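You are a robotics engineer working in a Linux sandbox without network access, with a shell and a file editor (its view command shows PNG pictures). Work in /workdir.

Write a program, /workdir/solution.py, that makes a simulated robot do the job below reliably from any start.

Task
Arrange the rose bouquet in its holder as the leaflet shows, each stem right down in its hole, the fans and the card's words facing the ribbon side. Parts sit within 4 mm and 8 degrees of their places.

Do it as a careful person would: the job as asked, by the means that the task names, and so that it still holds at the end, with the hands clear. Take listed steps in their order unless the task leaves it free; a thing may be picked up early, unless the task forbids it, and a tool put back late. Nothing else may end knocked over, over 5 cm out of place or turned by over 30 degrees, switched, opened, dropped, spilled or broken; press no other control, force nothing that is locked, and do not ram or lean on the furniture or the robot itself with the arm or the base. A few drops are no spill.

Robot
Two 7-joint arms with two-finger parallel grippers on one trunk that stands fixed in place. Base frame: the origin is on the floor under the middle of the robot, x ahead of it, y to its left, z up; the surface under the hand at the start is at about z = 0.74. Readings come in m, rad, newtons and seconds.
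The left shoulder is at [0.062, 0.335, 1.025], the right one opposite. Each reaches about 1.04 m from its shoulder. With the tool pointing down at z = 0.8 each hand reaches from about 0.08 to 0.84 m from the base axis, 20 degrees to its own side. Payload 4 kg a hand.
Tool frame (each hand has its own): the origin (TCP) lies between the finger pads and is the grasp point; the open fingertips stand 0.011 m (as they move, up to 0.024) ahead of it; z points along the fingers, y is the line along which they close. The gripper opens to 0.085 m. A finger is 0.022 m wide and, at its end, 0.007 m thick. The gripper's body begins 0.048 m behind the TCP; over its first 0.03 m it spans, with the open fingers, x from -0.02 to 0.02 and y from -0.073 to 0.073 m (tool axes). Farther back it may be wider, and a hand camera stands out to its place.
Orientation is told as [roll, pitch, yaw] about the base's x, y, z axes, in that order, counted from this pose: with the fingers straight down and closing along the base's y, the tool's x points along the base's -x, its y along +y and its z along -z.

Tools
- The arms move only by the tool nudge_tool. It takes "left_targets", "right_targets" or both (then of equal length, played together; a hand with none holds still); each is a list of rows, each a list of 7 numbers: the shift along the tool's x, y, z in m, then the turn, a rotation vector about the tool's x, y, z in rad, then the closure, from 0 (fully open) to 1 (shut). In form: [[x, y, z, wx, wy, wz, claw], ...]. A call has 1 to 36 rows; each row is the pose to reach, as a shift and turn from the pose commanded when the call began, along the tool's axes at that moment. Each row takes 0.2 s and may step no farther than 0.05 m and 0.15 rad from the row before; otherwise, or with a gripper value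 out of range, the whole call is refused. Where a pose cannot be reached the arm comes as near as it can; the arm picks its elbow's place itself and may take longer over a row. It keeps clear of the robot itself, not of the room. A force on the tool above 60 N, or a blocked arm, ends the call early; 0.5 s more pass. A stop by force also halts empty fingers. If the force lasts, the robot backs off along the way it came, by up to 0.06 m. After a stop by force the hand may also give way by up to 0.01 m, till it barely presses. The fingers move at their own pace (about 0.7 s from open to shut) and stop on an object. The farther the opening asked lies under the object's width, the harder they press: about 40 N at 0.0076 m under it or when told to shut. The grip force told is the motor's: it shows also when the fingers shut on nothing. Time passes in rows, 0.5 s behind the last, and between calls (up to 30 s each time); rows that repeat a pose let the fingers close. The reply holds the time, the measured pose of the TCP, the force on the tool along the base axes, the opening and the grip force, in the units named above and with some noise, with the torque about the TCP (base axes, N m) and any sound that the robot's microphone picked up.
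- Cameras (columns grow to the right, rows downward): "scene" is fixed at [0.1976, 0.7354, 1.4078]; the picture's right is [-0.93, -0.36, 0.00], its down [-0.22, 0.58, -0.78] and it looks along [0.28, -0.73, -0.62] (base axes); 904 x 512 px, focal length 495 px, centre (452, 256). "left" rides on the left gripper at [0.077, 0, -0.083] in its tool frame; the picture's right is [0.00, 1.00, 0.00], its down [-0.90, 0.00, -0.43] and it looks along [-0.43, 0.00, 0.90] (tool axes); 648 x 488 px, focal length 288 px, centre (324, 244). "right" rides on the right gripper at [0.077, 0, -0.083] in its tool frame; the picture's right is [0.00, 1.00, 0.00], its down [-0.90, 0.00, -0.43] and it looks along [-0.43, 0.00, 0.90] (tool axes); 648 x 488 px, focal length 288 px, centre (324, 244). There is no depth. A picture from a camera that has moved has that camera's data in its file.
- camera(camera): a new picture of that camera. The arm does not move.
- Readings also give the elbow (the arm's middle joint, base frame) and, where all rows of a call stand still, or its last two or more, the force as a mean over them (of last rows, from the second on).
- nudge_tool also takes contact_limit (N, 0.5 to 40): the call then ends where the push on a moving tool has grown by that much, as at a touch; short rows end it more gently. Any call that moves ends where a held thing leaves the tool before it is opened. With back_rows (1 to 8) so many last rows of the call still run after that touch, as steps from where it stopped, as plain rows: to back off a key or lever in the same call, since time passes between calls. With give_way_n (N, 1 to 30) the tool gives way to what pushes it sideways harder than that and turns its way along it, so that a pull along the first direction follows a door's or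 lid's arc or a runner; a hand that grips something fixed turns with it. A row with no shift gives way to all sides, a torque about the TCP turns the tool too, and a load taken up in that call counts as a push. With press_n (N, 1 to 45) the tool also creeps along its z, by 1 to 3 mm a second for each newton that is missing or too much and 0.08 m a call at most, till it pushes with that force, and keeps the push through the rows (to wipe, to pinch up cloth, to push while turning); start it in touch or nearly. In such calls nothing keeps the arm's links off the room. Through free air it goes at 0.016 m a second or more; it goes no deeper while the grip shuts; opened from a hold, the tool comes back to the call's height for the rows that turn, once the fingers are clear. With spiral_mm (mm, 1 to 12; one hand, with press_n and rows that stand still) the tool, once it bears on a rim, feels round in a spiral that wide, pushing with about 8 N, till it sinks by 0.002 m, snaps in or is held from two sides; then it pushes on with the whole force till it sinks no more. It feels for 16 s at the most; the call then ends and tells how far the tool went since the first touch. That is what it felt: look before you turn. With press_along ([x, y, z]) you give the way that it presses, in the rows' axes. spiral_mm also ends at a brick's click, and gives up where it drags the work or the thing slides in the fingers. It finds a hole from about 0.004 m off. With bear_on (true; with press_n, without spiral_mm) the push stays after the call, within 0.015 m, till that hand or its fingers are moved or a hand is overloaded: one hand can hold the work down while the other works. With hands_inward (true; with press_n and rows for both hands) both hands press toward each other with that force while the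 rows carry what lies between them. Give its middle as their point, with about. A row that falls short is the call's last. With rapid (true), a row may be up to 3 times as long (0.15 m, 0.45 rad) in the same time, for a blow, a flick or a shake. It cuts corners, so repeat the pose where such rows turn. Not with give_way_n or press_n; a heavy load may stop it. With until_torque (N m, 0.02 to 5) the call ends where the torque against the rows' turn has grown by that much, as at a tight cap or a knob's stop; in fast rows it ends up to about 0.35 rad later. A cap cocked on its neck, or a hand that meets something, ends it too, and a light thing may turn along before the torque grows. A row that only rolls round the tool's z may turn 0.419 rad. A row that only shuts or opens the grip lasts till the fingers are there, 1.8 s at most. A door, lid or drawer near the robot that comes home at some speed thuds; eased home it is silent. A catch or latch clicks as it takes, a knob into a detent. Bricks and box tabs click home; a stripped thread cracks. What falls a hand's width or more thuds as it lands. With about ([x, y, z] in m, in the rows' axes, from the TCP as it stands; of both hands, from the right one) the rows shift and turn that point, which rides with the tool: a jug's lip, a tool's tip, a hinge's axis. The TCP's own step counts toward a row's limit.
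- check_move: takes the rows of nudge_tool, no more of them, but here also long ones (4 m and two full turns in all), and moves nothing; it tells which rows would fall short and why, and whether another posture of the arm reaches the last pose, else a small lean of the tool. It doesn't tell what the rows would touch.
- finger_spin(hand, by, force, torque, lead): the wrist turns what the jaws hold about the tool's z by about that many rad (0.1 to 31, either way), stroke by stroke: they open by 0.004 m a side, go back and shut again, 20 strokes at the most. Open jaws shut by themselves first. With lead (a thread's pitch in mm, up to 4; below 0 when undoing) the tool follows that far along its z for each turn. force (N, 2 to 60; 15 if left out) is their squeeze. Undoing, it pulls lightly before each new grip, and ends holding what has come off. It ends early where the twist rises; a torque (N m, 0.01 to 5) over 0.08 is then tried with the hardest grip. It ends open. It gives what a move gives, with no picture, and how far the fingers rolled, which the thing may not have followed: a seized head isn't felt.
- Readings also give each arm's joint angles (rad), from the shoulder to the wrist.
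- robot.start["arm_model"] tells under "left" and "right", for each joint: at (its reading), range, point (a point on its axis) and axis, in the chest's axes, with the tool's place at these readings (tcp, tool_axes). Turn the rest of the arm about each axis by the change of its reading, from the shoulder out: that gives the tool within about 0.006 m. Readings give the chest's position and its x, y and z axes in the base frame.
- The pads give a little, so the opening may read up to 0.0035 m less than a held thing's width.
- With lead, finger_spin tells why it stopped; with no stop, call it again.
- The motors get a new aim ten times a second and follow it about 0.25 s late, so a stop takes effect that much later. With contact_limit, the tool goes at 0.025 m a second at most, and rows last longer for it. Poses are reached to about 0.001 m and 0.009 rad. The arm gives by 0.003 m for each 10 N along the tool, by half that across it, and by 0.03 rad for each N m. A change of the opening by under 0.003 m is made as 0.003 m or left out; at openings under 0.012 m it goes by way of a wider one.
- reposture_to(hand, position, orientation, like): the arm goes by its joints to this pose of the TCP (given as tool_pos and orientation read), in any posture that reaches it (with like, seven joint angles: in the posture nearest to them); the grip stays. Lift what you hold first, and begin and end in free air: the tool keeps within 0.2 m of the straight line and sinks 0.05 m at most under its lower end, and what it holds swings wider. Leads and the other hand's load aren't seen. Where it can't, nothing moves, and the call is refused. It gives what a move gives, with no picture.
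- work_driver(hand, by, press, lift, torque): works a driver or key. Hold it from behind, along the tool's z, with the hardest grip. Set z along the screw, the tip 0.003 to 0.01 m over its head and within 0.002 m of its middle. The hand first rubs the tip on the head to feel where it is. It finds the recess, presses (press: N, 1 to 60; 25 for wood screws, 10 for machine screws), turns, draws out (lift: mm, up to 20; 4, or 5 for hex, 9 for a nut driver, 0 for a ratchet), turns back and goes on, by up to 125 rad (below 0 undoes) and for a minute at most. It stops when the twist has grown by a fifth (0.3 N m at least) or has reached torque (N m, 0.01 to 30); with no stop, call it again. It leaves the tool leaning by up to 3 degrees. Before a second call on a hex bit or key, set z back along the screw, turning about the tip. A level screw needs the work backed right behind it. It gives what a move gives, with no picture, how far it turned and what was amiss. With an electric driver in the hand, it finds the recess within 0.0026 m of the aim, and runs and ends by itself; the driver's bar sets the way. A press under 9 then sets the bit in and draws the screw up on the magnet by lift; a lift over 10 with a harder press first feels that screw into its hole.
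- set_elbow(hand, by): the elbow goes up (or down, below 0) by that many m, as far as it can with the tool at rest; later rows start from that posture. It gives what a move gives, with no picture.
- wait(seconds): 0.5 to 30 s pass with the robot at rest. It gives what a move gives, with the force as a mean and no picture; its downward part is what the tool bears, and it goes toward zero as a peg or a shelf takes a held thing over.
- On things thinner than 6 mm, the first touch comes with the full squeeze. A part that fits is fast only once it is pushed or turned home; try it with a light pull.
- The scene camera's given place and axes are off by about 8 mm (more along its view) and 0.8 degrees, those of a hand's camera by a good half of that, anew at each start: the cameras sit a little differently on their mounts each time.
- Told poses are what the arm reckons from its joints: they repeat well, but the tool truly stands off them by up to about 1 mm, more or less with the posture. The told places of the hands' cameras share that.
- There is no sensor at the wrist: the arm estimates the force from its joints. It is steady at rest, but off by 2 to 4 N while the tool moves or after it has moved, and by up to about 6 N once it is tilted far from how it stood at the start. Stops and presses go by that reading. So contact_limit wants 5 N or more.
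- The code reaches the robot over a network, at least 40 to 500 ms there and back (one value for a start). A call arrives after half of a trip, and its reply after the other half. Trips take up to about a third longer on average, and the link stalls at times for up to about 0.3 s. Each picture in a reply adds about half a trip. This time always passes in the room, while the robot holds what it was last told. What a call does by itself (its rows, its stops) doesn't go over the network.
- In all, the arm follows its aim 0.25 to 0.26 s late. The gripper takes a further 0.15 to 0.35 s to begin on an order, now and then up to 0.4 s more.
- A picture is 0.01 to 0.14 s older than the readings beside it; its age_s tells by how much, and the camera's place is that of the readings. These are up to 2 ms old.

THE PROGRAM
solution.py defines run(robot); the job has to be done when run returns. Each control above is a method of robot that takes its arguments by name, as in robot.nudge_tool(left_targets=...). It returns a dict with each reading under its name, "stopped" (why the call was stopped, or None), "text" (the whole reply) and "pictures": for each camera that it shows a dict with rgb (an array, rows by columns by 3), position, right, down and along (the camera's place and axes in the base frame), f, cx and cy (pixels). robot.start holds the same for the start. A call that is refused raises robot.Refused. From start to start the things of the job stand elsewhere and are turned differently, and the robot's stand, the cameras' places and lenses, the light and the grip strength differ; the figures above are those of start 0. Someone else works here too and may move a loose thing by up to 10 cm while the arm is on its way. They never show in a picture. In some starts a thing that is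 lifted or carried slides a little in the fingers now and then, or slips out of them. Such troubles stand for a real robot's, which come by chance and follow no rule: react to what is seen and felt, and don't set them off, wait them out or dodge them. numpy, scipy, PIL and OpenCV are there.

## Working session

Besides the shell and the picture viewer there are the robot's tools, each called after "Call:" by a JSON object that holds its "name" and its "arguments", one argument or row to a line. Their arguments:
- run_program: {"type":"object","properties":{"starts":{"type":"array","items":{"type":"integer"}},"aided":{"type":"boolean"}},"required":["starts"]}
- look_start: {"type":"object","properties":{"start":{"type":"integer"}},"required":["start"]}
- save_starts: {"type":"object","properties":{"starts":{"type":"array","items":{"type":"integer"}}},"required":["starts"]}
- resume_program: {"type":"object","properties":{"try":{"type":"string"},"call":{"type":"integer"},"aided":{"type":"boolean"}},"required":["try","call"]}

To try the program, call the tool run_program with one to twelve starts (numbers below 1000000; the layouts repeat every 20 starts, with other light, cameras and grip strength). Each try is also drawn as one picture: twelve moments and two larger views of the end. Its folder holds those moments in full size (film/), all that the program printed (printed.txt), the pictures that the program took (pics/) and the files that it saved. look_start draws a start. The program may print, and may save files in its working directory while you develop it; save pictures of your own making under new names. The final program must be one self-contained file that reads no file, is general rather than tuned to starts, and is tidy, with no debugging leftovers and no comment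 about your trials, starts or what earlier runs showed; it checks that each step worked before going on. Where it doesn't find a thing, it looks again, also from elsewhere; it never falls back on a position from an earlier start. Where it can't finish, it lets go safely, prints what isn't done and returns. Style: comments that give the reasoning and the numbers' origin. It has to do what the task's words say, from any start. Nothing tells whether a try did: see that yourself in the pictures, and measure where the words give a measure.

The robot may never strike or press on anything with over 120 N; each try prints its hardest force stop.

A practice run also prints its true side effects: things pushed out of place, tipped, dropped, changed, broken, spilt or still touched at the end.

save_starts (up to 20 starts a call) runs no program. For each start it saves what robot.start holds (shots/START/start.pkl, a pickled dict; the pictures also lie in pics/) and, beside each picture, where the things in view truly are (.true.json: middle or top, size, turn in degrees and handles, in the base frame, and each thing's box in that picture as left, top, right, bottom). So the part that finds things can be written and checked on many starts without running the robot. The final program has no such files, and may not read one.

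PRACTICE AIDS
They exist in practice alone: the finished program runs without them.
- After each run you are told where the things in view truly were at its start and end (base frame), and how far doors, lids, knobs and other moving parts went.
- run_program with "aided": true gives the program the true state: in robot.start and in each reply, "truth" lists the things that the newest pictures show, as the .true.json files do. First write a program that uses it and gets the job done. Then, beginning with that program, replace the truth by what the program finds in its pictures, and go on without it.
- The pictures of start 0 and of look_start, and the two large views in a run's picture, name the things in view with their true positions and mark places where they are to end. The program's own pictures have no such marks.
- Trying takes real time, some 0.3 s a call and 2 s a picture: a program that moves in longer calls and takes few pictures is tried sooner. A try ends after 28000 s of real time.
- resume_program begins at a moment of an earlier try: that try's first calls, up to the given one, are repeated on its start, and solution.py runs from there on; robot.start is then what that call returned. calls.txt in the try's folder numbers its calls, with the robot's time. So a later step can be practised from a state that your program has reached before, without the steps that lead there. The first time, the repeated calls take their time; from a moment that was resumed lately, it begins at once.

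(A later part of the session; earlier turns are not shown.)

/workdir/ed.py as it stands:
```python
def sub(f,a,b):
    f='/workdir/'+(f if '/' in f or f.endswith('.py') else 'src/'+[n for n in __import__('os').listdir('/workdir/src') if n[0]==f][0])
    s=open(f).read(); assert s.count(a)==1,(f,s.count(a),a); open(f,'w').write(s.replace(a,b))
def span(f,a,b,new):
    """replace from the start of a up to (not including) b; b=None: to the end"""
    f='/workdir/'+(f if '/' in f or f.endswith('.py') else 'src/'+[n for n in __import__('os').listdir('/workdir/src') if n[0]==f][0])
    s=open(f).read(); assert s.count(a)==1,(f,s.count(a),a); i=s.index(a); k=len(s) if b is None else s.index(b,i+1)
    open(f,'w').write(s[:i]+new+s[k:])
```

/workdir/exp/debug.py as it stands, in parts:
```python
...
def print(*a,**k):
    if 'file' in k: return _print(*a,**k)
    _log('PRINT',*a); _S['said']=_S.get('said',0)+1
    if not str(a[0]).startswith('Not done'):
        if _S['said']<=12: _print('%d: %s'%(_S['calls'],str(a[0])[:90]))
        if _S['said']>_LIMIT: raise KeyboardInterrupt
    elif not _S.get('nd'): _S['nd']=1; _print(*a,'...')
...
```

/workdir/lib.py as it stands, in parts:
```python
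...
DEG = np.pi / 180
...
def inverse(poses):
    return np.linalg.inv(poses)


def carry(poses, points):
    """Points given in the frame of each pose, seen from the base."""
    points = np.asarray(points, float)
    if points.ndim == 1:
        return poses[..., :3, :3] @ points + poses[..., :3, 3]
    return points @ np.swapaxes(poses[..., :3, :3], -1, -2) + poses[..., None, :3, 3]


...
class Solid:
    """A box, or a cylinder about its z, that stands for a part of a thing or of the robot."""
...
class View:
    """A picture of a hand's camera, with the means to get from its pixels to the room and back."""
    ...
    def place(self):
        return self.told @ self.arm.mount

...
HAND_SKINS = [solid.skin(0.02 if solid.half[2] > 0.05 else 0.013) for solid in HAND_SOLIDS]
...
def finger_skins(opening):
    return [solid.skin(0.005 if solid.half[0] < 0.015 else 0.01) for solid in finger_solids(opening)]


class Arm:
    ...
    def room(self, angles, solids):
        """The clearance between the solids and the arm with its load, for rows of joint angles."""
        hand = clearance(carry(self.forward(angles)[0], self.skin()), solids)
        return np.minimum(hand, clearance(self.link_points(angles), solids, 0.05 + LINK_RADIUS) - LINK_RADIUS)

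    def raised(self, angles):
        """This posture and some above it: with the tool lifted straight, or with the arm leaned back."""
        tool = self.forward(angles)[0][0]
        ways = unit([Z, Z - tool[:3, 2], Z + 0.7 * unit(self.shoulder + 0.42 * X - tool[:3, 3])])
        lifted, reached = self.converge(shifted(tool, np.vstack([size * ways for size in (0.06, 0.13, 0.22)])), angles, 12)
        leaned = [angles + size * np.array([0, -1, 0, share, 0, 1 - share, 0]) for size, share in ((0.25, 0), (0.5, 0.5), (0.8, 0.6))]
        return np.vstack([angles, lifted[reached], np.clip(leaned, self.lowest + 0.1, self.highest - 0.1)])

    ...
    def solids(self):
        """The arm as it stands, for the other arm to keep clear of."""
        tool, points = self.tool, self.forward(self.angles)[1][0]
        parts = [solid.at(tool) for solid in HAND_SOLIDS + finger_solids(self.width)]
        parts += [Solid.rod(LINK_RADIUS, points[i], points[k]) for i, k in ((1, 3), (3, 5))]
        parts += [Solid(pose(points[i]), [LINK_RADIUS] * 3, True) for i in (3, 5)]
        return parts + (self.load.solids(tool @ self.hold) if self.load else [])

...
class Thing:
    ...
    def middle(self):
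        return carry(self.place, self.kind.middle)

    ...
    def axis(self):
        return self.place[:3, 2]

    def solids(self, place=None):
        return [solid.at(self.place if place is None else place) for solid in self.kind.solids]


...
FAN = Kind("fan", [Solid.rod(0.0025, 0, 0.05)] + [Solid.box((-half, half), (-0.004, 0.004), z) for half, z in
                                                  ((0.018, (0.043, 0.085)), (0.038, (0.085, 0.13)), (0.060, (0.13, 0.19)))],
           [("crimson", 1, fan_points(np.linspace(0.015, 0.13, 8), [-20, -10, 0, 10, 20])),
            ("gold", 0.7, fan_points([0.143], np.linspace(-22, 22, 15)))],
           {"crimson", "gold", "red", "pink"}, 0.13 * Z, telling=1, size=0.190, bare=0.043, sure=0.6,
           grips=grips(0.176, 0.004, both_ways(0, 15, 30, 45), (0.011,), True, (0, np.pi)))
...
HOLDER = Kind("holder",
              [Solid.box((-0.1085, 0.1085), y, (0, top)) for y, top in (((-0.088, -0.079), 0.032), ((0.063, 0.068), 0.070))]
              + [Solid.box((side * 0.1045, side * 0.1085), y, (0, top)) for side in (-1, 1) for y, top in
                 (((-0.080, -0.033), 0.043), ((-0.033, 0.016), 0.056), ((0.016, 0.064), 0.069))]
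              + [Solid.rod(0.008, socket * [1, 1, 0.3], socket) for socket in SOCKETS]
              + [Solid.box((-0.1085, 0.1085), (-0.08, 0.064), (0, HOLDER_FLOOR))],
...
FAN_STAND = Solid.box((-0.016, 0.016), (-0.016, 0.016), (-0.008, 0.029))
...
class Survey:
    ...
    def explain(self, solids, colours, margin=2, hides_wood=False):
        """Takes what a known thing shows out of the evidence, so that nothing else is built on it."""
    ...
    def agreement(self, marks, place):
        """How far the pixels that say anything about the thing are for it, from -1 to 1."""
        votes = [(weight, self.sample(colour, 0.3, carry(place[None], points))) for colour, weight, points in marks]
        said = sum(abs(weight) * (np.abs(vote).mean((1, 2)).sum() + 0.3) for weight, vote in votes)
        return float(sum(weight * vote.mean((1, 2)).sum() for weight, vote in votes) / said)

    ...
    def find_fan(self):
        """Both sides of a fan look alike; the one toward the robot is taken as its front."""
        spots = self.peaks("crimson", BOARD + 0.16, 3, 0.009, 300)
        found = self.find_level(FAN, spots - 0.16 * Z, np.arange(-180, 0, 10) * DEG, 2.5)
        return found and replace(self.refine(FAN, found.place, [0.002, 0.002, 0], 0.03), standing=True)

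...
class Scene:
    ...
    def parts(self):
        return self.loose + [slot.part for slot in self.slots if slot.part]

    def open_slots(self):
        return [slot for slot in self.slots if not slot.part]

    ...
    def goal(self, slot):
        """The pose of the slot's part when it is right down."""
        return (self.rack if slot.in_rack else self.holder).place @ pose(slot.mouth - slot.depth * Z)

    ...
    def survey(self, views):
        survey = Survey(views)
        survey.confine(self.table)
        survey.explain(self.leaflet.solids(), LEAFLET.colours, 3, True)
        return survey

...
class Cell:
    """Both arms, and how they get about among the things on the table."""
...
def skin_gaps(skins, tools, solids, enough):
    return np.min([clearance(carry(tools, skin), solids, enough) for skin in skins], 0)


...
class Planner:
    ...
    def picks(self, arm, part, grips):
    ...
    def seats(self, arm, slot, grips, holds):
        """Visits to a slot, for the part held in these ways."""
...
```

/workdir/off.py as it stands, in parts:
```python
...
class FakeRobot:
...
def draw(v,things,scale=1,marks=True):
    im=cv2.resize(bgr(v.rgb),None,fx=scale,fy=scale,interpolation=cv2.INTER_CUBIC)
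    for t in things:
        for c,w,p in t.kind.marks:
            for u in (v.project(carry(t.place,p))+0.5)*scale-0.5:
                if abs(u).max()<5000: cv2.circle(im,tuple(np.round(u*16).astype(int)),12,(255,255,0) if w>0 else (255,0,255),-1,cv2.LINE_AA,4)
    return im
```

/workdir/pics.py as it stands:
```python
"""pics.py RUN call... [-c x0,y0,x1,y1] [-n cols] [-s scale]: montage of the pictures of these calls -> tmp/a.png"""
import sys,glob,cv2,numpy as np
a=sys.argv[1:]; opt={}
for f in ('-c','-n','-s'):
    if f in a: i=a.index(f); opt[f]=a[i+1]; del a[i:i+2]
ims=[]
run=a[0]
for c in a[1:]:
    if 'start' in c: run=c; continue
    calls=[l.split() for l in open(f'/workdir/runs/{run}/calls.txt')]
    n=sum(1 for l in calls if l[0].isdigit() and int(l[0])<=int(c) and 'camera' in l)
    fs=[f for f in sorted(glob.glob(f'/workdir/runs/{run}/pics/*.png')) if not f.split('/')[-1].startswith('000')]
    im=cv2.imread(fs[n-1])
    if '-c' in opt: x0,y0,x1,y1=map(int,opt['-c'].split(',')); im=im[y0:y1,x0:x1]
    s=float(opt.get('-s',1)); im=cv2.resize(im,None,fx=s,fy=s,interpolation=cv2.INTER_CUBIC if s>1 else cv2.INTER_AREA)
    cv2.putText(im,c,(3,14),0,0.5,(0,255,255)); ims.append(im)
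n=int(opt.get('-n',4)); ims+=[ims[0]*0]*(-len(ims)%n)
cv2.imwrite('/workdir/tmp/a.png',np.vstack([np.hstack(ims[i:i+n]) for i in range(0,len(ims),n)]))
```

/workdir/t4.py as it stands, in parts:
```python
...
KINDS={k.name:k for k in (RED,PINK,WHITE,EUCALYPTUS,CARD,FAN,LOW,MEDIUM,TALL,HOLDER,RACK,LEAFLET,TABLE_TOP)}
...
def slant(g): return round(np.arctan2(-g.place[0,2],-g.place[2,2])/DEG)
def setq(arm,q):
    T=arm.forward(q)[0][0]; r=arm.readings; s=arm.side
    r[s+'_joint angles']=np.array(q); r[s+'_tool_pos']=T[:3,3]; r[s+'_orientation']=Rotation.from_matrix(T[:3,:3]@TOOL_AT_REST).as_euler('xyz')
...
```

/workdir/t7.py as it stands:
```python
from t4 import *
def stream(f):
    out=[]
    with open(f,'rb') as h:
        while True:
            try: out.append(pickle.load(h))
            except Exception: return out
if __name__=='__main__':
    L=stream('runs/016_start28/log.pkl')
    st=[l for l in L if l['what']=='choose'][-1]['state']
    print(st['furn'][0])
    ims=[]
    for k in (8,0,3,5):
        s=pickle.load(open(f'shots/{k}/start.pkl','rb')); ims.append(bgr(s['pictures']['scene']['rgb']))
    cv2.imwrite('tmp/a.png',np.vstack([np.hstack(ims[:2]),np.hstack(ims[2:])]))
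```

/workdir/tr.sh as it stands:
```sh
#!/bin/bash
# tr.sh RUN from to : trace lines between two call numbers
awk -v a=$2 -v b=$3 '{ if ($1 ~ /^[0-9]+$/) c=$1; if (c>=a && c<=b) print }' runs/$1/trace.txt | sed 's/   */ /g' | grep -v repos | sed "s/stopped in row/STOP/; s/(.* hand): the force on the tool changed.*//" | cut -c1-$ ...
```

```bash
cd /workdir && ./tr.sh 019_start34 95 98 170; ./tr.sh 019_start34 1075 1300 190 | grep -v 'pics \[' | cut -c1-190
```

```text
 96 136.8 < gauge_strip tip [13.1 0. 18.7] tilt [25.4 0. ] low s@[0.325 0.24 0.86 ] t26 s0.00 err[-0.5 3.4 21.3] tt0 [0.3s]
 96 136.8 PRINT the low strip can't be set in as it is held
 96 136.8 > lay_down 
1075 1974.0 r nudge 6.0 [ 0.5076 -0.5479 0.7699] F [-0.7 -0.9 0.9] w39.4 g0 
1077 1976.7 r nudge [ 0.5077 -0.5479 0.77 ] F [-0.7 -0.9 0.8] w18.7 g29 
1078 1980.5 > lay_down 
1084 1993.0 r nudge 6.0 [ 0.4921 -0.5703 0.7893] F [ 1.9 -0.2 -0.8] w17.5 g30 
1085 1996.0 r nudge 6.0 [ 0.4919 -0.57 0.7711] F [-0.5 -0.4 -1.2] w17.5 g30 
1085 1996.0 > let_go off [-0.1 -0.1 -1.2] mm
1086 1998.0 r nudge [ 0.4919 -0.57 0.7712] F [-0.4 -0.3 -1.2] w35.1 g0 
1087 2001.0 < lay_down eucal@[ 0.491 -0.576 0.755] t90 s1.00 err[ 9.1 -0.8 0. ] tt92 [1.8s]
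1087 2001.0 > choose 1
1087 2001.0 < choose right eucal@[ 0.491 -0.576 0.755] t90 s1.00 err[ 9.1 -0.8 0. ] tt92 slant -60 w0.029 cost 2.3 -> eucalyptus sprig in hole 1 of the back row [1.4s]
1087 2001.0 > look_closely right eucal@[ 0.491 -0.576 0.755] t90 s1.00 err[ 9.1 -0.8 0. ] tt92
1099 2017.0 < take_stock 4 loose
 eucal@[ 0.494 -0.574 0.755] t92 s0.90 err[ 0.9 2.3 -0.3] tt92 [0.1s]
1099 2017.0 > choose 1
1099 2017.0 < choose right eucal@[ 0.494 -0.574 0.755] t92 s0.90 err[ 0.9 2.3 -0.3] tt92 slant -60 w0.029 cost 2.9 -> eucalyptus sprig in hole 1 of the back row [1.3s]
1099 2017.0 > pick eucalyptus sprig [ 0.5037 -0.4975 0.7708]
1100 2020.0 r nudge [ 0.506 -0.5508 0.9168] F [ 1.2 -1.7 -0.8] w39.4 g0 
1106 2027.9 < still_there True 0.94 eucal@[ 0.494 -0.574 0.755] t92 s0.90 err[ 0.9 2.3 -0.3] tt92 [0.1s]
1107 2031.5 r nudge 6.0 [ 0.5037 -0.4906 0.7806] F [ 2.9 1.8 -0.4] w39.4 g0 
1108 2033.7 r nudge 6.0 [ 0.5038 -0.4975 0.7705] F [ 1. -0.4 0.9] w39.4 g0 
1110 2036.6 r nudge [ 0.505 -0.497 0.7722] F [ 1.5 -0.1 3.5] w5.1 g27 
1111 2038.2 r nudge [ 0.5037 -0.4976 0.7705] F [0. 0.2 0.4] w38.6 g0 
1112 2040.2 ! SETBACK pick the fingers shut to 5 mm on the eucalyptus sprig
1112 2040.2 PRINT the fingers shut to 5 mm on the eucalyptus sprig
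1112 2040.2 > look_closely right eucal@[ 0.494 -0.574 0.755] t92 s0.00 err[ 0.9 2.3 -0.3] tt92
1125 2058.0 < take_stock 4 loose
 eucal@[ 0.454 -0.56 0.755] t92 s0.90 err[ 1.9 0.6 -0.1] tt92 [0.1s]
1125 2058.0 > choose 1
1125 2058.0 < choose right eucal@[ 0.454 -0.56 0.755] t92 s0.90 err[ 1.9 0.6 -0.1] tt92 slant 60 w0.029 cost 2.9 -> eucalyptus sprig in hole 1 of the back row [1.4s]
1125 2058.0 > pick eucalyptus sprig [ 0.5142 -0.5128 0.7712]
1130 2063.8 < still_there True 0.89 eucal@[ 0.454 -0.56 0.755] t92 s0.90 err[ 1.9 0.6 -0.1] tt92 [0.1s]
1131 2067.2 r nudge 6.0 [ 0.5193 -0.5093 0.7807] F [ 2.7 -0.1 0.5] w38.6 g0 
1132 2069.5 r nudge 6.0 [ 0.5142 -0.5124 0.7721] F [2.9 0.3 0.4] w38.6 g0 
1134 2072.3 r nudge [ 0.5144 -0.5123 0.7728] F [3.8 0.4 3.5] w3.9 g26 
1135 2073.9 r nudge [ 0.5148 -0.5128 0.7719] F [3.2 0.6 2.2] w38.6 g0 
1136 2076.1 ! SETBACK pick the fingers shut to 4 mm on the eucalyptus sprig
1136 2076.1 PRINT the fingers shut to 4 mm on the eucalyptus sprig
1136 2076.1 > look_closely right eucal@[ 0.454 -0.56 0.755] t92 s0.00 err[ 1.9 0.6 -0.1] tt92
1148 2090.4 < take_stock 4 loose
 NEW eucal@[ 0.431 -0.515 0.755] t93 s0.90 err[ 1.1 -0.1 -0.4] tt92 [0.5s]
1148 2090.4 > choose 1
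1148 2090.4 < choose right eucal@[ 0.431 -0.515 0.755] t93 s0.90 err[ 1.1 -0.1 -0.4] tt92 slant 60 w0.029 cost 2.6 -> eucalyptus sprig in hole 1 of the back row [1.3s]
1148 2090.4 > pick eucalyptus sprig [ 0.5069 -0.528 0.7704]
1153 2099.7 < still_there True 0.71 eucal@[ 0.431 -0.515 0.755] t93 s0.90 err[ 1.1 -0.1 -0.4] tt92 [0.1s]
1154 2103.1 r nudge 6.0 [ 0.5131 -0.5291 0.781 ] F [ 2.5 0.7 -0.1] w38.6 g0 
1155 2105.4 r nudge 6.0 [ 0.5068 -0.5282 0.7697] F [ 2.2 1.5 -0.4] w38.6 g0 
1157 2108.2 r nudge [ 0.5081 -0.5291 0.7724] F [2.4 0.5 3.7] w5.1 g28 
1158 2110.8 r nudge [ 0.5078 -0.5291 0.7729] F [ 1.3 1.5 -0.7] w38.6 g0 
1159 2113.0 ! SETBACK pick the fingers shut to 5 mm on the eucalyptus sprig
1159 2113.0 PRINT the fingers shut to 5 mm on the eucalyptus sprig
1159 2113.0 > look_closely right eucal@[ 0.431 -0.515 0.755] t93 s0.00 err[ 1.1 -0.1 -0.4] tt92
1171 2127.7 < take_stock 4 loose
 eucal@[ 0.456 -0.477 0.751] t97 s0.78 err[ 5.4 -7.7 -3.6] tt92 [0.1s]
1171 2127.7 > choose 1
1171 2127.7 < choose right eucal@[ 0.456 -0.477 0.751] t97 s0.78 err[ 5.4 -7.7 -3.6] tt92 slant 90 w0.029 cost 8.2 -> LAY [0.9s]
1171 2127.7 > pick eucalyptus sprig [ 0.4595 -0.4844 0.7698]
1178 2138.3 < still_there True 0.78 eucal@[ 0.456 -0.477 0.751] t97 s0.78 err[ 5.4 -7.7 -3.6] tt92 [0.1s]
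1179 2141.8 r nudge 6.0 [ 0.4591 -0.4857 0.7815] F [-0.3 0.7 -0.1] w38.6 g0 
1180 2144.0 r nudge 6.0 [ 0.4596 -0.4846 0.7705] F [ 0.6 1.3 -0.1] w38.6 g0 
1182 2146.6 r nudge [ 0.4597 -0.4845 0.7696] F [ 0.9 1.5 -0.5] w28.5 g30 
1183 2150.2 > lay_down 
1185 2153.6 r nudge [ 0.4647 -0.5052 0.8335] F [-0.3 0.6 -0.8] w0.0 g25 STOP 4 (right hand): the held thing left the tool; the comma
1185 2153.6 ! SETBACK lay_down the right arm was stopped on its way: STOP 4 (right hand): the held thing left the tool; the commanded pose is now the measured one
1185 2153.6 PRINT the right arm was stopped on its way: STOP 4 (right hand): the held thing left the tool; the commanded pose is now the measured one
1186 2154.7 r wait [ 0.4647 -0.5052 0.8335] F [-0.2 0.5 -0.9] w0.0 g24 
1187 2155.8 r wait [ 0.4647 -0.5052 0.8335] F [-0.2 0.5 -1. ] w0.0 g24 
1188 2156.9 r wait [ 0.4647 -0.5052 0.8335] F [-0.2 0.5 -0.9] w0.0 g24 
1188 2156.9 > survey_table 
1251 2217.8 < take_stock 4 loose
 fan@[0.55 0.37 0.843] t1 s0.88
 fan@[0.586 0.261 0.843] t2 s0.91
 card@[ 0.577 -0.359 0.828] t4 s0.89 err[ 0.7 0.9 -0.2] tt3
 NEW eucal@[ 0.475 -0.47 0.753] t94 s0.60 err[-0.3 -0.3 -2.3] tt92 [1.8s]
1251 2217.8 > choose 1
1251 2217.8 < choose right eucal@[ 0.475 -0.47 0.753] t94 s0.60 err[-0.3 -0.3 -2.3] tt92 slant -90 w0.0047 cost 3.1 -> LAY [0.8s]
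1251 2217.8 > look_closely right eucal@[ 0.475 -0.47 0.753] t94 s0.60 err[-0.3 -0.3 -2.3] tt92
1264 2238.8 < take_stock 4 loose
 eucal@[ 0.474 -0.47 0.754] t93 s0.89 err[-1.1 0.2 -1. ] tt92 [0.1s]
1264 2238.8 > choose 1
1264 2238.8 < choose right eucal@[ 0.474 -0.47 0.754] t93 s0.89 err[-1.1 0.2 -1. ] tt92 slant -90 w0.029 cost 2.8 -> LAY [0.9s]
1264 2238.8 > pick eucalyptus sprig [ 0.4674 -0.472 0.7689]
1265 2242.2 r nudge [ 0.4674 -0.4991 0.9152] F [ 0.7 2. -0.9] w38.6 g0 
1269 2247.3 < still_there True 0.98 eucal@[ 0.474 -0.47 0.754] t93 s0.89 err[-1.1 0.2 -1. ] tt92 [0.1s]
1270 2251.1 r nudge 6.0 [ 0.4669 -0.4737 0.7803] F [1. 0.3 0.2] w38.6 g0 
1271 2253.3 r nudge 6.0 [ 0.467 -0.4716 0.7695] F [ 0.3 1.5 -0.8] w38.6 g0 
1273 2256.1 r nudge [ 0.4671 -0.4718 0.7691] F [ 0.1 1.4 -0.8] w18.3 g30 
1274 2259.8 > lay_down 
1277 2268.0 r nudge 6.0 [ 0.4915 -0.5696 0.79 ] F [1.2 0.3 1.2] w17.5 g30 
1278 2271.0 r nudge 6.0 [ 0.4921 -0.5703 0.7702] F [1. 0.5 0.2] w17.5 g30 
1278 2271.0 > let_go off [ 0.1 -0.4 -2.1] mm
1279 2272.6 r nudge [ 0.4921 -0.5703 0.7702] F [1.1 0.4 0.2] w35.1 g0 
1280 2275.4 < lay_down eucal@[ 0.491 -0.576 0.755] t90 s1.00 err[ 16.1 -105.8 0. ] tt92 [1.7s]
1280 2275.4 > choose 1
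1280 2275.4 < choose right eucal@[ 0.491 -0.576 0.755] t90 s1.00 err[ 16.1 -105.8 0. ] tt92 slant -60 w0.029 cost 3.3 -> eucalyptus sprig in hole 1 of the back row [1.3s]
1280 2275.4 > inspect right
1291 2292.6 < measure_holes holde@[0.481 0.009 0.775] t0 s0.48 err[ 0.2 -0.2 -0. ] tt0 12:[1. 0.2] 14:[0.9 0.1] 15:[ 0.1 -0. ] 16:[-0.1 -0. ] [0.1s]
1291 2292.6 ! SETBACK inspect the red rose in hole 4 of the middle row is not in its place
1291 2292.6 PRINT the red rose in hole 4 of the middle row is not in its place
1291 2292.6 > survey_table 
```

```bash
cd /workdir && ./tr.sh 019_start40 60 70 170 | grep NEW; ./tr.sh 019_start40 640 900 190 | grep -v 'pics \[' | cut -c1-170 | head -90;  ./tr.sh 019_start41 655 679 190 | head -24
```

```text
 NEW tall @[0.508 0.271 0.789] t0 s0.90 err[ 0.5 0.1 -0.6] tt0
 NEW mediu@[0.434 0.274 0.779] t0 s0.94 err[ 0.6 0.5 -0.6] tt0
 NEW low s@[0.357 0.318 0.77 ] t0 s0.95 err[ 0.1 0.1 -0.5] tt0
 NEW fan@[0.574 0.323 0.843] t1 s0.93
 NEW fan@[0.607 0.213 0.843] t3 s0.83
 NEW card@[ 0.577 -0.36 0.828] t4 s0.95 err[ 1.1 0. -0.2] tt3
 NEW eucal@[ 0.59 -0.176 0.764] t102 s0.92 err[ 1. -0.6 -1.8] tt101
 NEW eucal@[ 0.583 -0.274 0.827] t4 s0.80 err[ 1.2 1.6 -0.2] tt5
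 NEW red r@[ 0.504 -0.278 0.802] t1 s0.97 err[ 0.7 1.2 -0. ] tt2
 NEW pink @[ 0.349 -0.2 0.802] t1 s0.93 err[ 1. 1.1 -0. ] tt2
 NEW pink @[ 0.35 -0.28 0.802] t2 s0.92 err[ 0.4 0.3 -0. ] tt2
 NEW white@[ 0.35 -0.358 0.802] t2 s0.85 err[ 0.2 0.2 -0. ] tt2
 NEW white@[ 0.428 -0.28 0.802] t3 s0.72 err[ 0.9 0.1 -0.1] tt2
 NEW red r@[ 0.544 -0.335 0.786] t77 s0.83 err[-0.9 0.1 -0.1] tt79
 NEW red r@[ 0.51 -0.15 0.755] t82 s0.87 err[ 1. -0. -0.6] tt84
 NEW red r@[ 0.438 -0.402 0.762] t83 s0.95 err[-0. 0.5 -1. ] tt83 [7.5s]
 640 1208.0 < take_stock 8 loose
 white@[0.281 0.508 0.9 ] t139 s0.00 [0.2s]
 640 1208.0 > look_closely left white@[0.281 0.508 0.9 ] t139 s0.00
 652 1225.0 < take_stock 8 loose
 white@[0.281 0.508 0.9 ] t139 s0.00 [0.2s]
 652 1225.0 > choose 0
 652 1225.0 < choose None [0.0s]
 652 1225.0 PRINT no part for the white rose in hole 3 of the middle row is to be seen
 652 1225.0 > survey_table 
 716 1302.0 < take_stock 8 loose
 fan@[0.574 0.324 0.843] t1 s0.94
 fan@[0.607 0.214 0.843] t2 s0.90
 card@[ 0.577 -0.36 0.828] t4 s0.96 err[ 0.8 -0.1 -0.2] tt3
 eucal@[ 0.59 -0.176 0.765] t102 s0.92 err[ 1.3 -1. -1.3] tt101
 eucal@[ 0.583 -0.275 0.827] t3 s0.76 err[ 1.3 1.3 -0.1] tt5
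 red r@[ 0.581 -0.285 0.831] t150 s0.73 err[36.5 50.4 45. ] tt79
 red r@[ 0.509 -0.15 0.756] t83 s0.93 err[0.3 0.1 0.3] tt84
 NEW white@[ 0.463 -0.017 0.844] t52 s0.78 err[ -9.9 -31.2 16.2] tt2 [1.5s]
 716 1302.0 > choose 1
 716 1302.0 < choose right red r@[ 0.509 -0.15 0.756] t83 s0.93 err[0.3 0.1 0.3] tt84 slant -90 w0.041 cost 3.7 -> LAY [1.4s]
 716 1302.0 > look_closely right red r@[ 0.509 -0.15 0.756] t83 s0.93 err[0.3 0.1 0.3] tt84
 731 1331.3 < take_stock 8 loose
 red r@[ 0.509 -0.15 0.756] t83 s0.91 err[ 0.3 0.5 -0.3] tt84 [0.1s]
 731 1331.3 > choose 1
 731 1331.3 < choose right red r@[ 0.509 -0.15 0.756] t83 s0.91 err[ 0.3 0.5 -0.3] tt84 slant 130 w0.041 cost 5.7 -> LAY [2.5s]
 731 1331.3 > pick red rose [ 0.4818 -0.1411 0.7707]
 732 1336.1 r nudge [ 0.4857 -0.1186 0.9201] F [-0.3 -1.3 1.1] w50.8 g0 
 736 1341.1 < still_there True 0.88 red r@[ 0.509 -0.15 0.756] t83 s0.91 err[ 0.3 0.5 -0.3] tt84 [0.1s]
 737 1344.6 r nudge 6.0 [ 0.4985 -0.145 0.7877] F [ 1.1 -1.5 0.5] w50.8 g0 STOP 11 
 739 1348.4 ! SETBACK pick the fingers met something on their way to the red rose
 739 1348.4 PRINT the fingers met something on their way to the red rose
 739 1348.4 > choose 1
 739 1348.4 < choose right red r@[ 0.509 -0.15 0.756] t83 s0.00 err[ 0.3 0.5 -0.3] tt84 slant 130 w0.041 cost 6.7 -> LAY [2.4s]
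 739 1348.4 > look_closely right red r@[ 0.509 -0.15 0.756] t83 s0.00 err[ 0.3 0.5 -0.3] tt84
 755 1374.5 < take_stock 8 loose
 red r@[ 0.509 -0.15 0.756] t83 s0.90 err[ 0.3 0.2 -0.3] tt84 [0.1s]
 755 1374.5 > choose 1
 755 1374.5 < choose None [3.3s]
 755 1374.5 PRINT no part for the white rose in hole 3 of the middle row can be gripped
 755 1374.5 > survey_table 
 818 1449.2 < take_stock 8 loose
 fan@[0.574 0.323 0.843] t0 s0.95
 fan@[0.607 0.213 0.843] t3 s0.92
 card@[ 0.577 -0.36 0.828] t4 s0.95 err[ 0.8 -0.3 -0.2] tt3
 eucal@[ 0.588 -0.175 0.765] t102 s0.91 err[-0.8 -0.1 -0.6] tt101
 eucal@[ 0.584 -0.275 0.827] t3 s0.76 err[ 1.6 0.7 -0.1] tt5
 red r@[ 0.581 -0.286 0.829] t149 s0.76 err[36.1 49.1 42.8] tt79
 red r@[ 0.509 -0.15 0.756] t83 s0.94 err[ 0.5 0.3 -0.4] tt84 [1.1s]
 818 1449.2 > choose 1
 818 1449.2 < choose right red r@[ 0.509 -0.15 0.756] t83 s0.94 err[ 0.5 0.3 -0.4] tt84 slant -90 w0.041 cost 3.6 -> LAY [1.5s]
 818 1449.2 > look_closely right red r@[ 0.509 -0.15 0.756] t83 s0.94 err[ 0.5 0.3 -0.4] tt84
 830 1469.8 < take_stock 8 loose
 red r@[ 0.509 -0.149 0.756] t83 s0.90 err[ 0.1 0.5 -0.4] tt84 [0.1s]
 830 1469.8 > choose 1
 830 1469.8 < choose right red r@[ 0.509 -0.149 0.756] t83 s0.90 err[ 0.1 0.5 -0.4] tt84 slant -90 w0.041 cost 3.8 -> LAY [1.5s]
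 830 1469.8 > pick red rose [ 0.4728 -0.1391 0.7756]
 835 1477.5 < still_there True 0.85 red r@[ 0.509 -0.149 0.756] t83 s0.90 err[ 0.1 0.5 -0.4] tt84 [0.1s]
 836 1479.9 r nudge 6.0 [ 0.479 -0.1409 0.8228] F [-0.3 -1.6 0.8] w50.8 g0 STOP 6 
 838 1483.6 ! SETBACK pick the fingers met something on their way to the red rose
 838 1483.6 PRINT the fingers met something on their way to the red rose
 838 1483.6 > choose 1
 838 1483.6 < choose right red r@[ 0.509 -0.149 0.756] t83 s0.00 err[ 0.1 0.5 -0.4] tt84 slant 90 w0.041 cost 4.1 -> LAY [1.5s]
 838 1483.6 > look_closely right red r@[ 0.509 -0.149 0.756] t83 s0.00 err[ 0.1 0.5 -0.4] tt84
 851 1505.7 < take_stock 8 loose
 red r@[ 0.509 -0.15 0.756] t83 s0.91 err[ 0. 0.4 -0.3] tt84 [0.1s]
 851 1505.7 > choose 1
 851 1505.7 < choose right red r@[ 0.509 -0.15 0.756] t83 s0.91 err[ 0. 0.4 -0.3] tt84 slant 90 w0.041 cost 4.4 -> LAY [1.5s]
 851 1505.7 > pick red rose [ 0.4726 -0.1387 0.7752]
 861 1525.9 < still_there True 0.97 red r@[ 0.509 -0.15 0.756] t83 s0.91 err[ 0. 0.4 -0.3] tt84 [0.1s]
 862 1528.2 r nudge 6.0 [ 0.4782 -0.1397 0.8243] F [-0.4 -1. 2.5] w50.8 g1 STOP 5 
 864 1531.9 ! SETBACK pick the fingers met something on their way to the red rose
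 864 1531.9 PRINT the fingers met something on their way to the red rose
 864 1531.9 > choose 1
 864 1531.9 < choose right red r@[ 0.509 -0.15 0.756] t83 s0.00 err[ 0. 0.4 -0.3] tt84 slant -90 w0.041 cost 5.1 -> LAY [1.5s]
 864 1531.9 > look_closely right red r@[ 0.509 -0.15 0.756] t83 s0.00 err[ 0. 0.4 -0.3] tt84
 877 1551.4 < take_stock 8 loose
 red r@[ 0.509 -0.15 0.756] t83 s0.91 err[ 0.2 0.4 -0.4] tt84 [0.1s]
 877 1551.4 > choose 1
 877 1551.4 < choose right red r@[ 0.509 -0.15 0.756] t83 s0.91 err[ 0.2 0.4 -0.4] tt84 slant -90 w0.041 cost 4.8 -> LAY [1.4s]
 877 1551.4 > pick red rose [ 0.4729 -0.1391 0.7754]
 882 1558.7 < still_there True 0.85 red r@[ 0.509 -0.15 0.756] t83 s0.91 err[ 0.2 0.4 -0.4] tt84 [0.1s]
 883 1561.2 r nudge 6.0 [ 0.4786 -0.1405 0.8225] F [-0.6 -1.7 2. ] w50.8 g0 STOP 6 
 885 1564.7 ! SETBACK pick the fingers met something on their way to the red rose
 885 1564.7 PRINT the fingers met something on their way to the red rose
 885 1564.7 > choose 1
 885 1564.7 < choose right red r@[ 0.509 -0.15 0.756] t83 s0.00 err[ 0.2 0.4 -0.4] tt84 slant 90 w0.041 cost 5.1 -> LAY [1.4s]
 885 1564.7 > look_closely right red r@[ 0.509 -0.15 0.756] t83 s0.00 err[ 0.2 0.4 -0.4] tt84
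 897 1583.5 < take_stock 8 loose
 red r@[ 0.509 -0.15 0.755] t83 s0.91 err[ 0.1 0.5 -0.5] tt84 [0.1s]
 897 1583.5 > choose 1
 666 1153.9 < find_held 0.93 pics [660, 662, 664, 666] [0.1s]
 666 1153.9 < gauge_stem tip [ 1.5 0.7 -2.8] tilt [-2.6 0.3] white@[ 0.514 -0.367 0.915] t33 s0.00 err[-0.6 0.5 -1.4] tt32 [0.9s]
 666 1153.9 > seat white rose in hole 2 of the middle row goal [ 0.5323 -0.0535 0.774 ]
 670 1162.9 < follow holder moved False 0.13 pics [670] [0.2s]
 671 1168.8 r nudge 6.0 [ 0.5242 -0.0636 0.9296] F [ 0.9 0.9 -0.6] w40.9 g26 
 672 1169.8 r nudge 6.0 [ 0.5238 -0.0626 0.9284] F [-0.1 1.2 0. ] w40.9 g25 
 674 1174.8 r nudge 6.0 [ 0.5239 -0.0629 0.9097] F [-0.2 1.3 -0.4] w40.9 g25 
 675 1178.1 r nudge 8.0 [ 0.5234 -0.0642 0.8901] F [ 2.1 1.4 -1.3] w40.9 g26 STOP 14 
 676 1179.0 > let_go off [-0.5 -0.5 5.9] mm
 677 1180.6 r nudge [ 0.5235 -0.0639 0.892 ] F [2.3 1.2 1. ] w46.5 g0 
 678 1183.4 > choose 2
 678 1183.4 < choose right red r@[ 0.534 -0.468 0.784] t73 s0.92 err[0.2 0.5 0.9] tt74 slant -15 w0.041 cost 1.4 -> red rose in hole 4 of the back row [2.8s]
 678 1183.4 > inspect right
 678 1183.4 NO ROUTE left
 678 1183.4 NO ROUTE left
 678 1183.4 NO ROUTE left
 678 1183.4 ! SETBACK inspect the right camera can't get a look
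 678 1183.4 PRINT the right camera can't get a look
 678 1183.4 > choose 2
 678 1183.4 < choose right red r@[ 0.534 -0.468 0.784] t73 s0.92 err[0.2 0.5 0.9] tt74 slant -15 w0.041 cost 1.4 -> red rose in hole 4 of the back row [2.7s]
 678 1183.4 > inspect right
 678 1183.4 NO ROUTE left
 678 1183.4 NO ROUTE left
 678 1183.4 NO ROUTE left
```

```bash
cd /workdir
cat > rp.py <<'E'
from t7 import *
class Run:
    def __init__(s,name):
        s.name=name; s.k=int(name.split('start')[1]); s.L=stream(f'/workdir/runs/{name}/log.pkl'); s.snaps={l['call']:l for l in s.L if l['what']=='snap'}
        s.byn={l['n']:l for l in s.snaps.values()}
        s.files=[f for f in sorted(glob.glob(f'/workdir/runs/{name}/pics/*.png')) if not f.split('/')[-1].startswith('000')]
        s.files.sort(key=lambda f:int(f.split('/')[-1].split('_')[0]))
        s.c=Cell(FakeRobot(s.k))
        for l in s.snaps.values(): a=getattr(s.c,l['side']); a.mount,a.cast=l['mount'],l['cast']
    def view(s,l):
        v=View(dict(l['pic'],rgb=cv2.imread(s.files[l['n']-1])[...,::-1].copy()),getattr(s.c,l['side']),[Solid(*p) for p in l['parts']]); v.call=l['call']; v.n=l['n']; v.snap=l; return v
    def views(s,calls): return [s.view(s.snaps[c]) for c in calls]
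    def get(s,what,call): return next(l for l in s.L if l['what']==what and l['call']>=call)
    def all(s,what): return [l for l in s.L if l['what']==what]
    def of(s,l): return [s.view(s.byn[n]) for n in l['views']]
    def cell(s,l):
        """the cell in the state of this dump"""
        st=l['state']; sc=s.c.scene=Scene(); f=lambda t: t and Thing(KINDS[t[0]],t[1].copy(),*t[2:])
        sc.table,sc.leaflet,sc.rack,sc.holder=map(f,st['furn']); sc.loose=[f(t) for t in st['loose']]; sc.stands=[Solid(p,FAN_STAND.half) for p in st['stands']]
        for slot,(m,t) in zip(sc.slots,st['slots']): slot.mouth,slot.part=m.copy(),f(t)
        sn=s.snaps[max(c for c in s.snaps if c<=l['call'])]
        for a in (s.c.left,s.c.right): setq(a,sn['q'][a.side])
        s.truth=sn['truth']
        return s.c
def show(ims,n=3,s=1,f='tmp/a.png'):
    ims=[cv2.resize(i,None,fx=s,fy=s,interpolation=cv2.INTER_AREA if s<1 else cv2.INTER_CUBIC) for i in ims]; ims+=[ims[0]*0]*(-len(ims)%n)
    cv2.imwrite('/workdir/'+f,np.vstack([np.hstack(ims[i:i+n]) for i in range(0,len(ims),n)]))
def desc(t): return f'{t.kind.name[:6]}@{t.middle.round(3)} t{np.arccos(min(1,t.axis[2]))/DEG:.0f} s{t.score:.2f}'
E
cat > a1.py <<'E'
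from rp import *
r=Run('019_start44'); l=r.get('stock',0); cell=r.cell(l); V=r.of(l); sc=cell.scene
sv=sc.survey(V)
sv.explain(sc.holder.solids(),HOLDER.colours)
for i in range(2):
    f=sv.find_fan(); own=sv.of(f,[]); print(desc(f),len(own.views),own.agreement(FAN.marks[:1],f.place)); sv.explain(f.solids(),FAN.colours,2)
show([draw(v,[f,sc.leaflet]) for v in V[10:16]],3,0.7)
E
python3 a1.py
```

```text
fan@[0.547 0.156 0.878] t3 s0.66 8 0.8512939810752869
fan@[ 0.296 -0.372  0.878] t12 s0.44 9 0.5044918060302734
```

View /workdir/tmp/a.png

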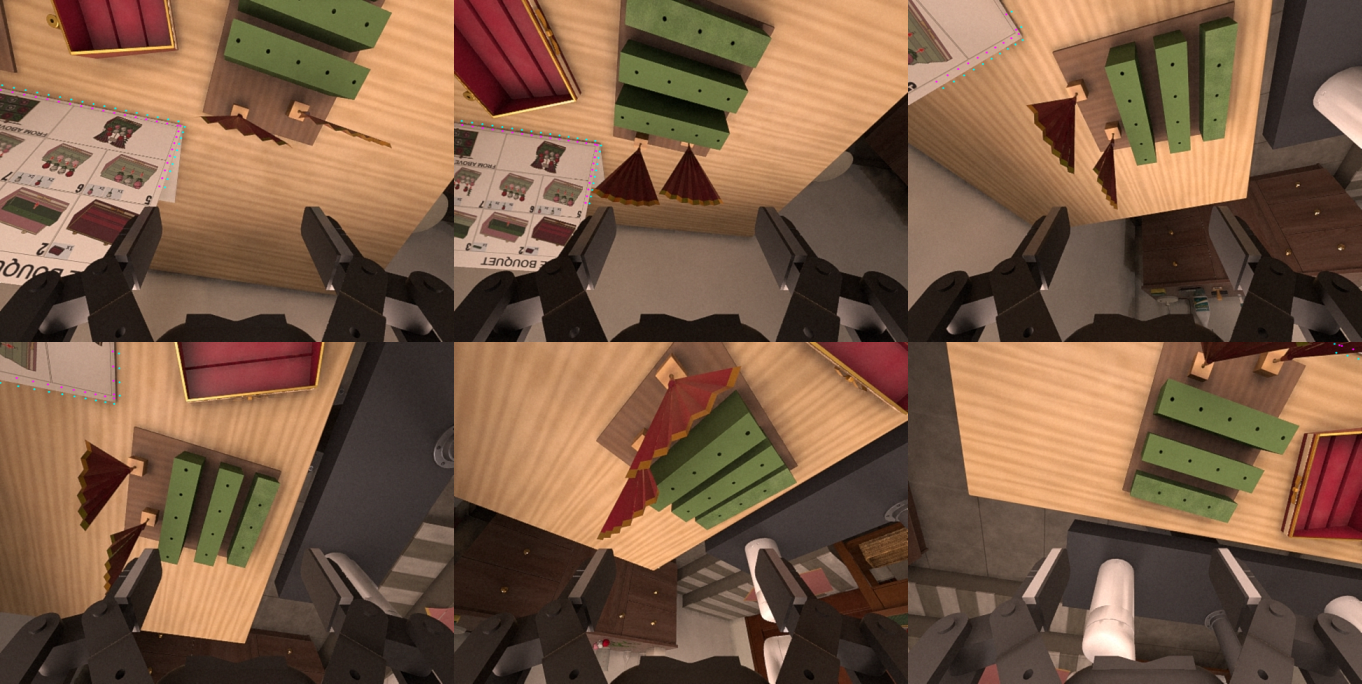

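```bash
cd /workdir && cat > a2.py <<'E'
from rp import *
r=Run('019_start31'); l=r.get('choose',1459); cell=r.cell(l); sc=cell.scene; pl=Planner(cell)
part=sc.loose[l['parts'][0]]; slot=sc.open_slots()[0]; print(desc(part),sc.goal(slot)[:3,3],len(sc.stands))
gs=FAN.grips
for a in (cell.left,cell.right): print(a.side,len(pl.picks(a,part,gs)),len(pl.seats(a,slot,gs,[inverse(g.place) for g in gs])))
for g in gs:
    tool=sc.goal(slot)@g.place
    print(slant(g),[(t.kind.name[:4],round(1e3*skin_gaps(finger_skins(g.release),tool[None],t.solids(),0.05)[0],1)) for t in sc.parts() if skin_gaps(finger_skins(g.release)+HAND_SKINS,tool[None],t.solids(),0.05)[0]<0.008])
for s in sc.slots[-5:]:
    if s.part: print(s.name,desc(s.part),carry(inverse(sc.holder.place),carry(s.part.place,s.part.kind.size*Z)))
r=Run('019_start41'); l=r.get('route',678); cell=r.cell(r.get('choose',678)); a=cell.left; setq(a,l['q']); S=[Solid(*s) for s in l['solids']]
print(l['q'],a.tool[:3,3],a.tool[:3,2],a.room(np.array([l['q'],l['goal']]),S))
for n,s in enumerate(S):
    d=a.room(l['q'][None],[s])[0]
    if d<0.03: print(n,len(S),s.place[:3,3],s.half,d)
print(a.room(a.raised(l['q']),S))
E
python3 a2.py; python3 pics.py 019_start31 97 122 019_start34 96 019_start33 97 -n 2
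```

```text
fan@[0.528 0.356 0.878] t1 s0.90 [0.3148 0.1712 0.78  ] 2
left 14 0
right 2 0
-45 [('euca', np.float64(-2.7))]
45 [('euca', np.float64(-1.0)), ('fan', np.float64(23.9))]
-30 [('euca', np.float64(-3.8))]
30 [('euca', np.float64(-1.1))]
-15 [('euca', np.float64(-1.7))]
15 [('euca', np.float64(-1.9))]
0 [('euca', np.float64(-1.5))]
0 [('euca', np.float64(-1.5))]
15 [('euca', np.float64(-1.9))]
-15 [('euca', np.float64(-1.7))]
30 [('euca', np.float64(-1.1))]
-30 [('euca', np.float64(-3.8))]
45 [('euca', np.float64(-1.0))]
-45 [('euca', np.float64(-2.7))]
eucalyptus sprig in hole 1 of the back row eucaly@[0.295 0.144 0.904] t4 s1.00 [-0.0805  0.0486  0.2116]
eucalyptus sprig in hole 5 of the back row eucaly@[0.475 0.13  0.904] t4 s1.00 [0.1    0.0478 0.2116]
card in hole 3 of the back row card@[0.382 0.129 0.934] t2 s1.00 [0.0053 0.038  0.2139]
fan in socket 2 fan@[0.446 0.161 0.91 ] t0 s1.00 [0.0659 0.075  0.23  ]
[ 0.916  0.707 -0.051  2.108  0.112 -0.96  -2.3  ] [ 0.4207 -0.2347  0.9613] [ 0.4696 -0.8379 -0.2783] [-0.0119  0.05  ]
68 84 [ 0.4851 -0.116   0.993 ] [0.02   0.074  0.0195] -0.0045542590615082305
69 84 [ 0.4703 -0.1369  1.0323] [0.04   0.04   0.0375] -0.011880604287043208
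70 84 [ 0.4532 -0.1615  0.9985] [0.0135 0.018  0.0195] -0.006437977364600113
73 84 [ 0.43   -0.1938  1.1391] [0.048 0.048 0.09 ] -0.0057096109973680115
75 84 [ 0.481  -0.0704  0.9393] [0.011  0.0065 0.016 ] 0.024981602636365077
76 84 [ 0.4632 -0.0773  0.9635] [0.018 0.017 0.013] 0.007003838649237028
[-0.0119 -0.0383 -0.0279 -0.0321 -0.046  -0.0273 -0.036  -0.0315  0.0373 -0.0449  0.0117  0.05  ]
```

View /workdir/tmp/a.png

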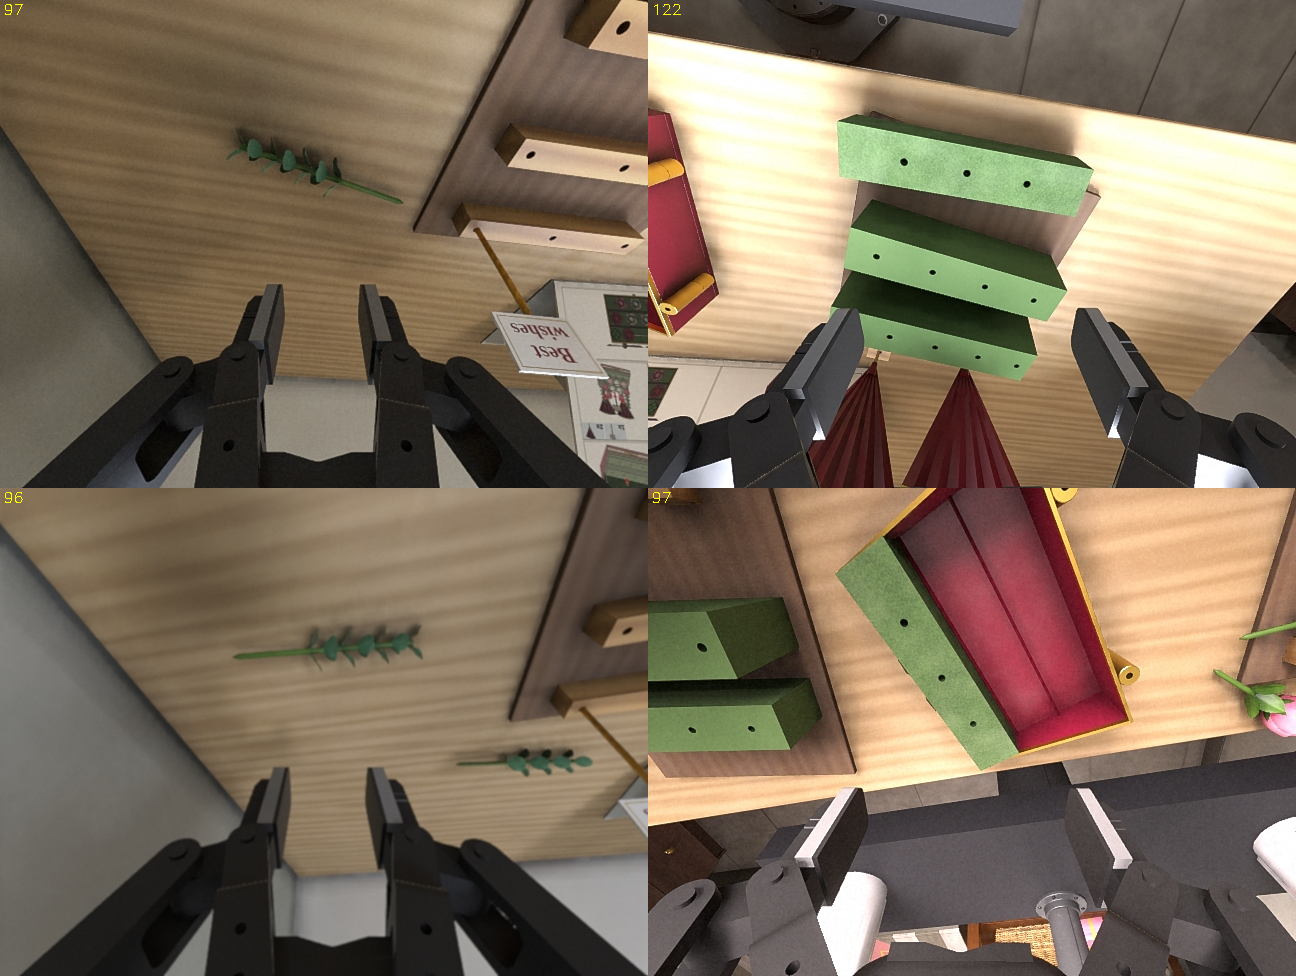

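```bash
cd /workdir && python3 - <<'E'
from ed import *
sub('pics.py',"    im=cv2.imread(fs[n-1])","    fs.sort(key=lambda f:int(f.split('/')[-1].split('_')[0])); im=cv2.imread(fs[n-1])")
E
python3 pics.py 019_start31 97 122 019_start34 96 019_start33 97 -n 4 -c 150,0,500,400
```

```text
(no output)
```

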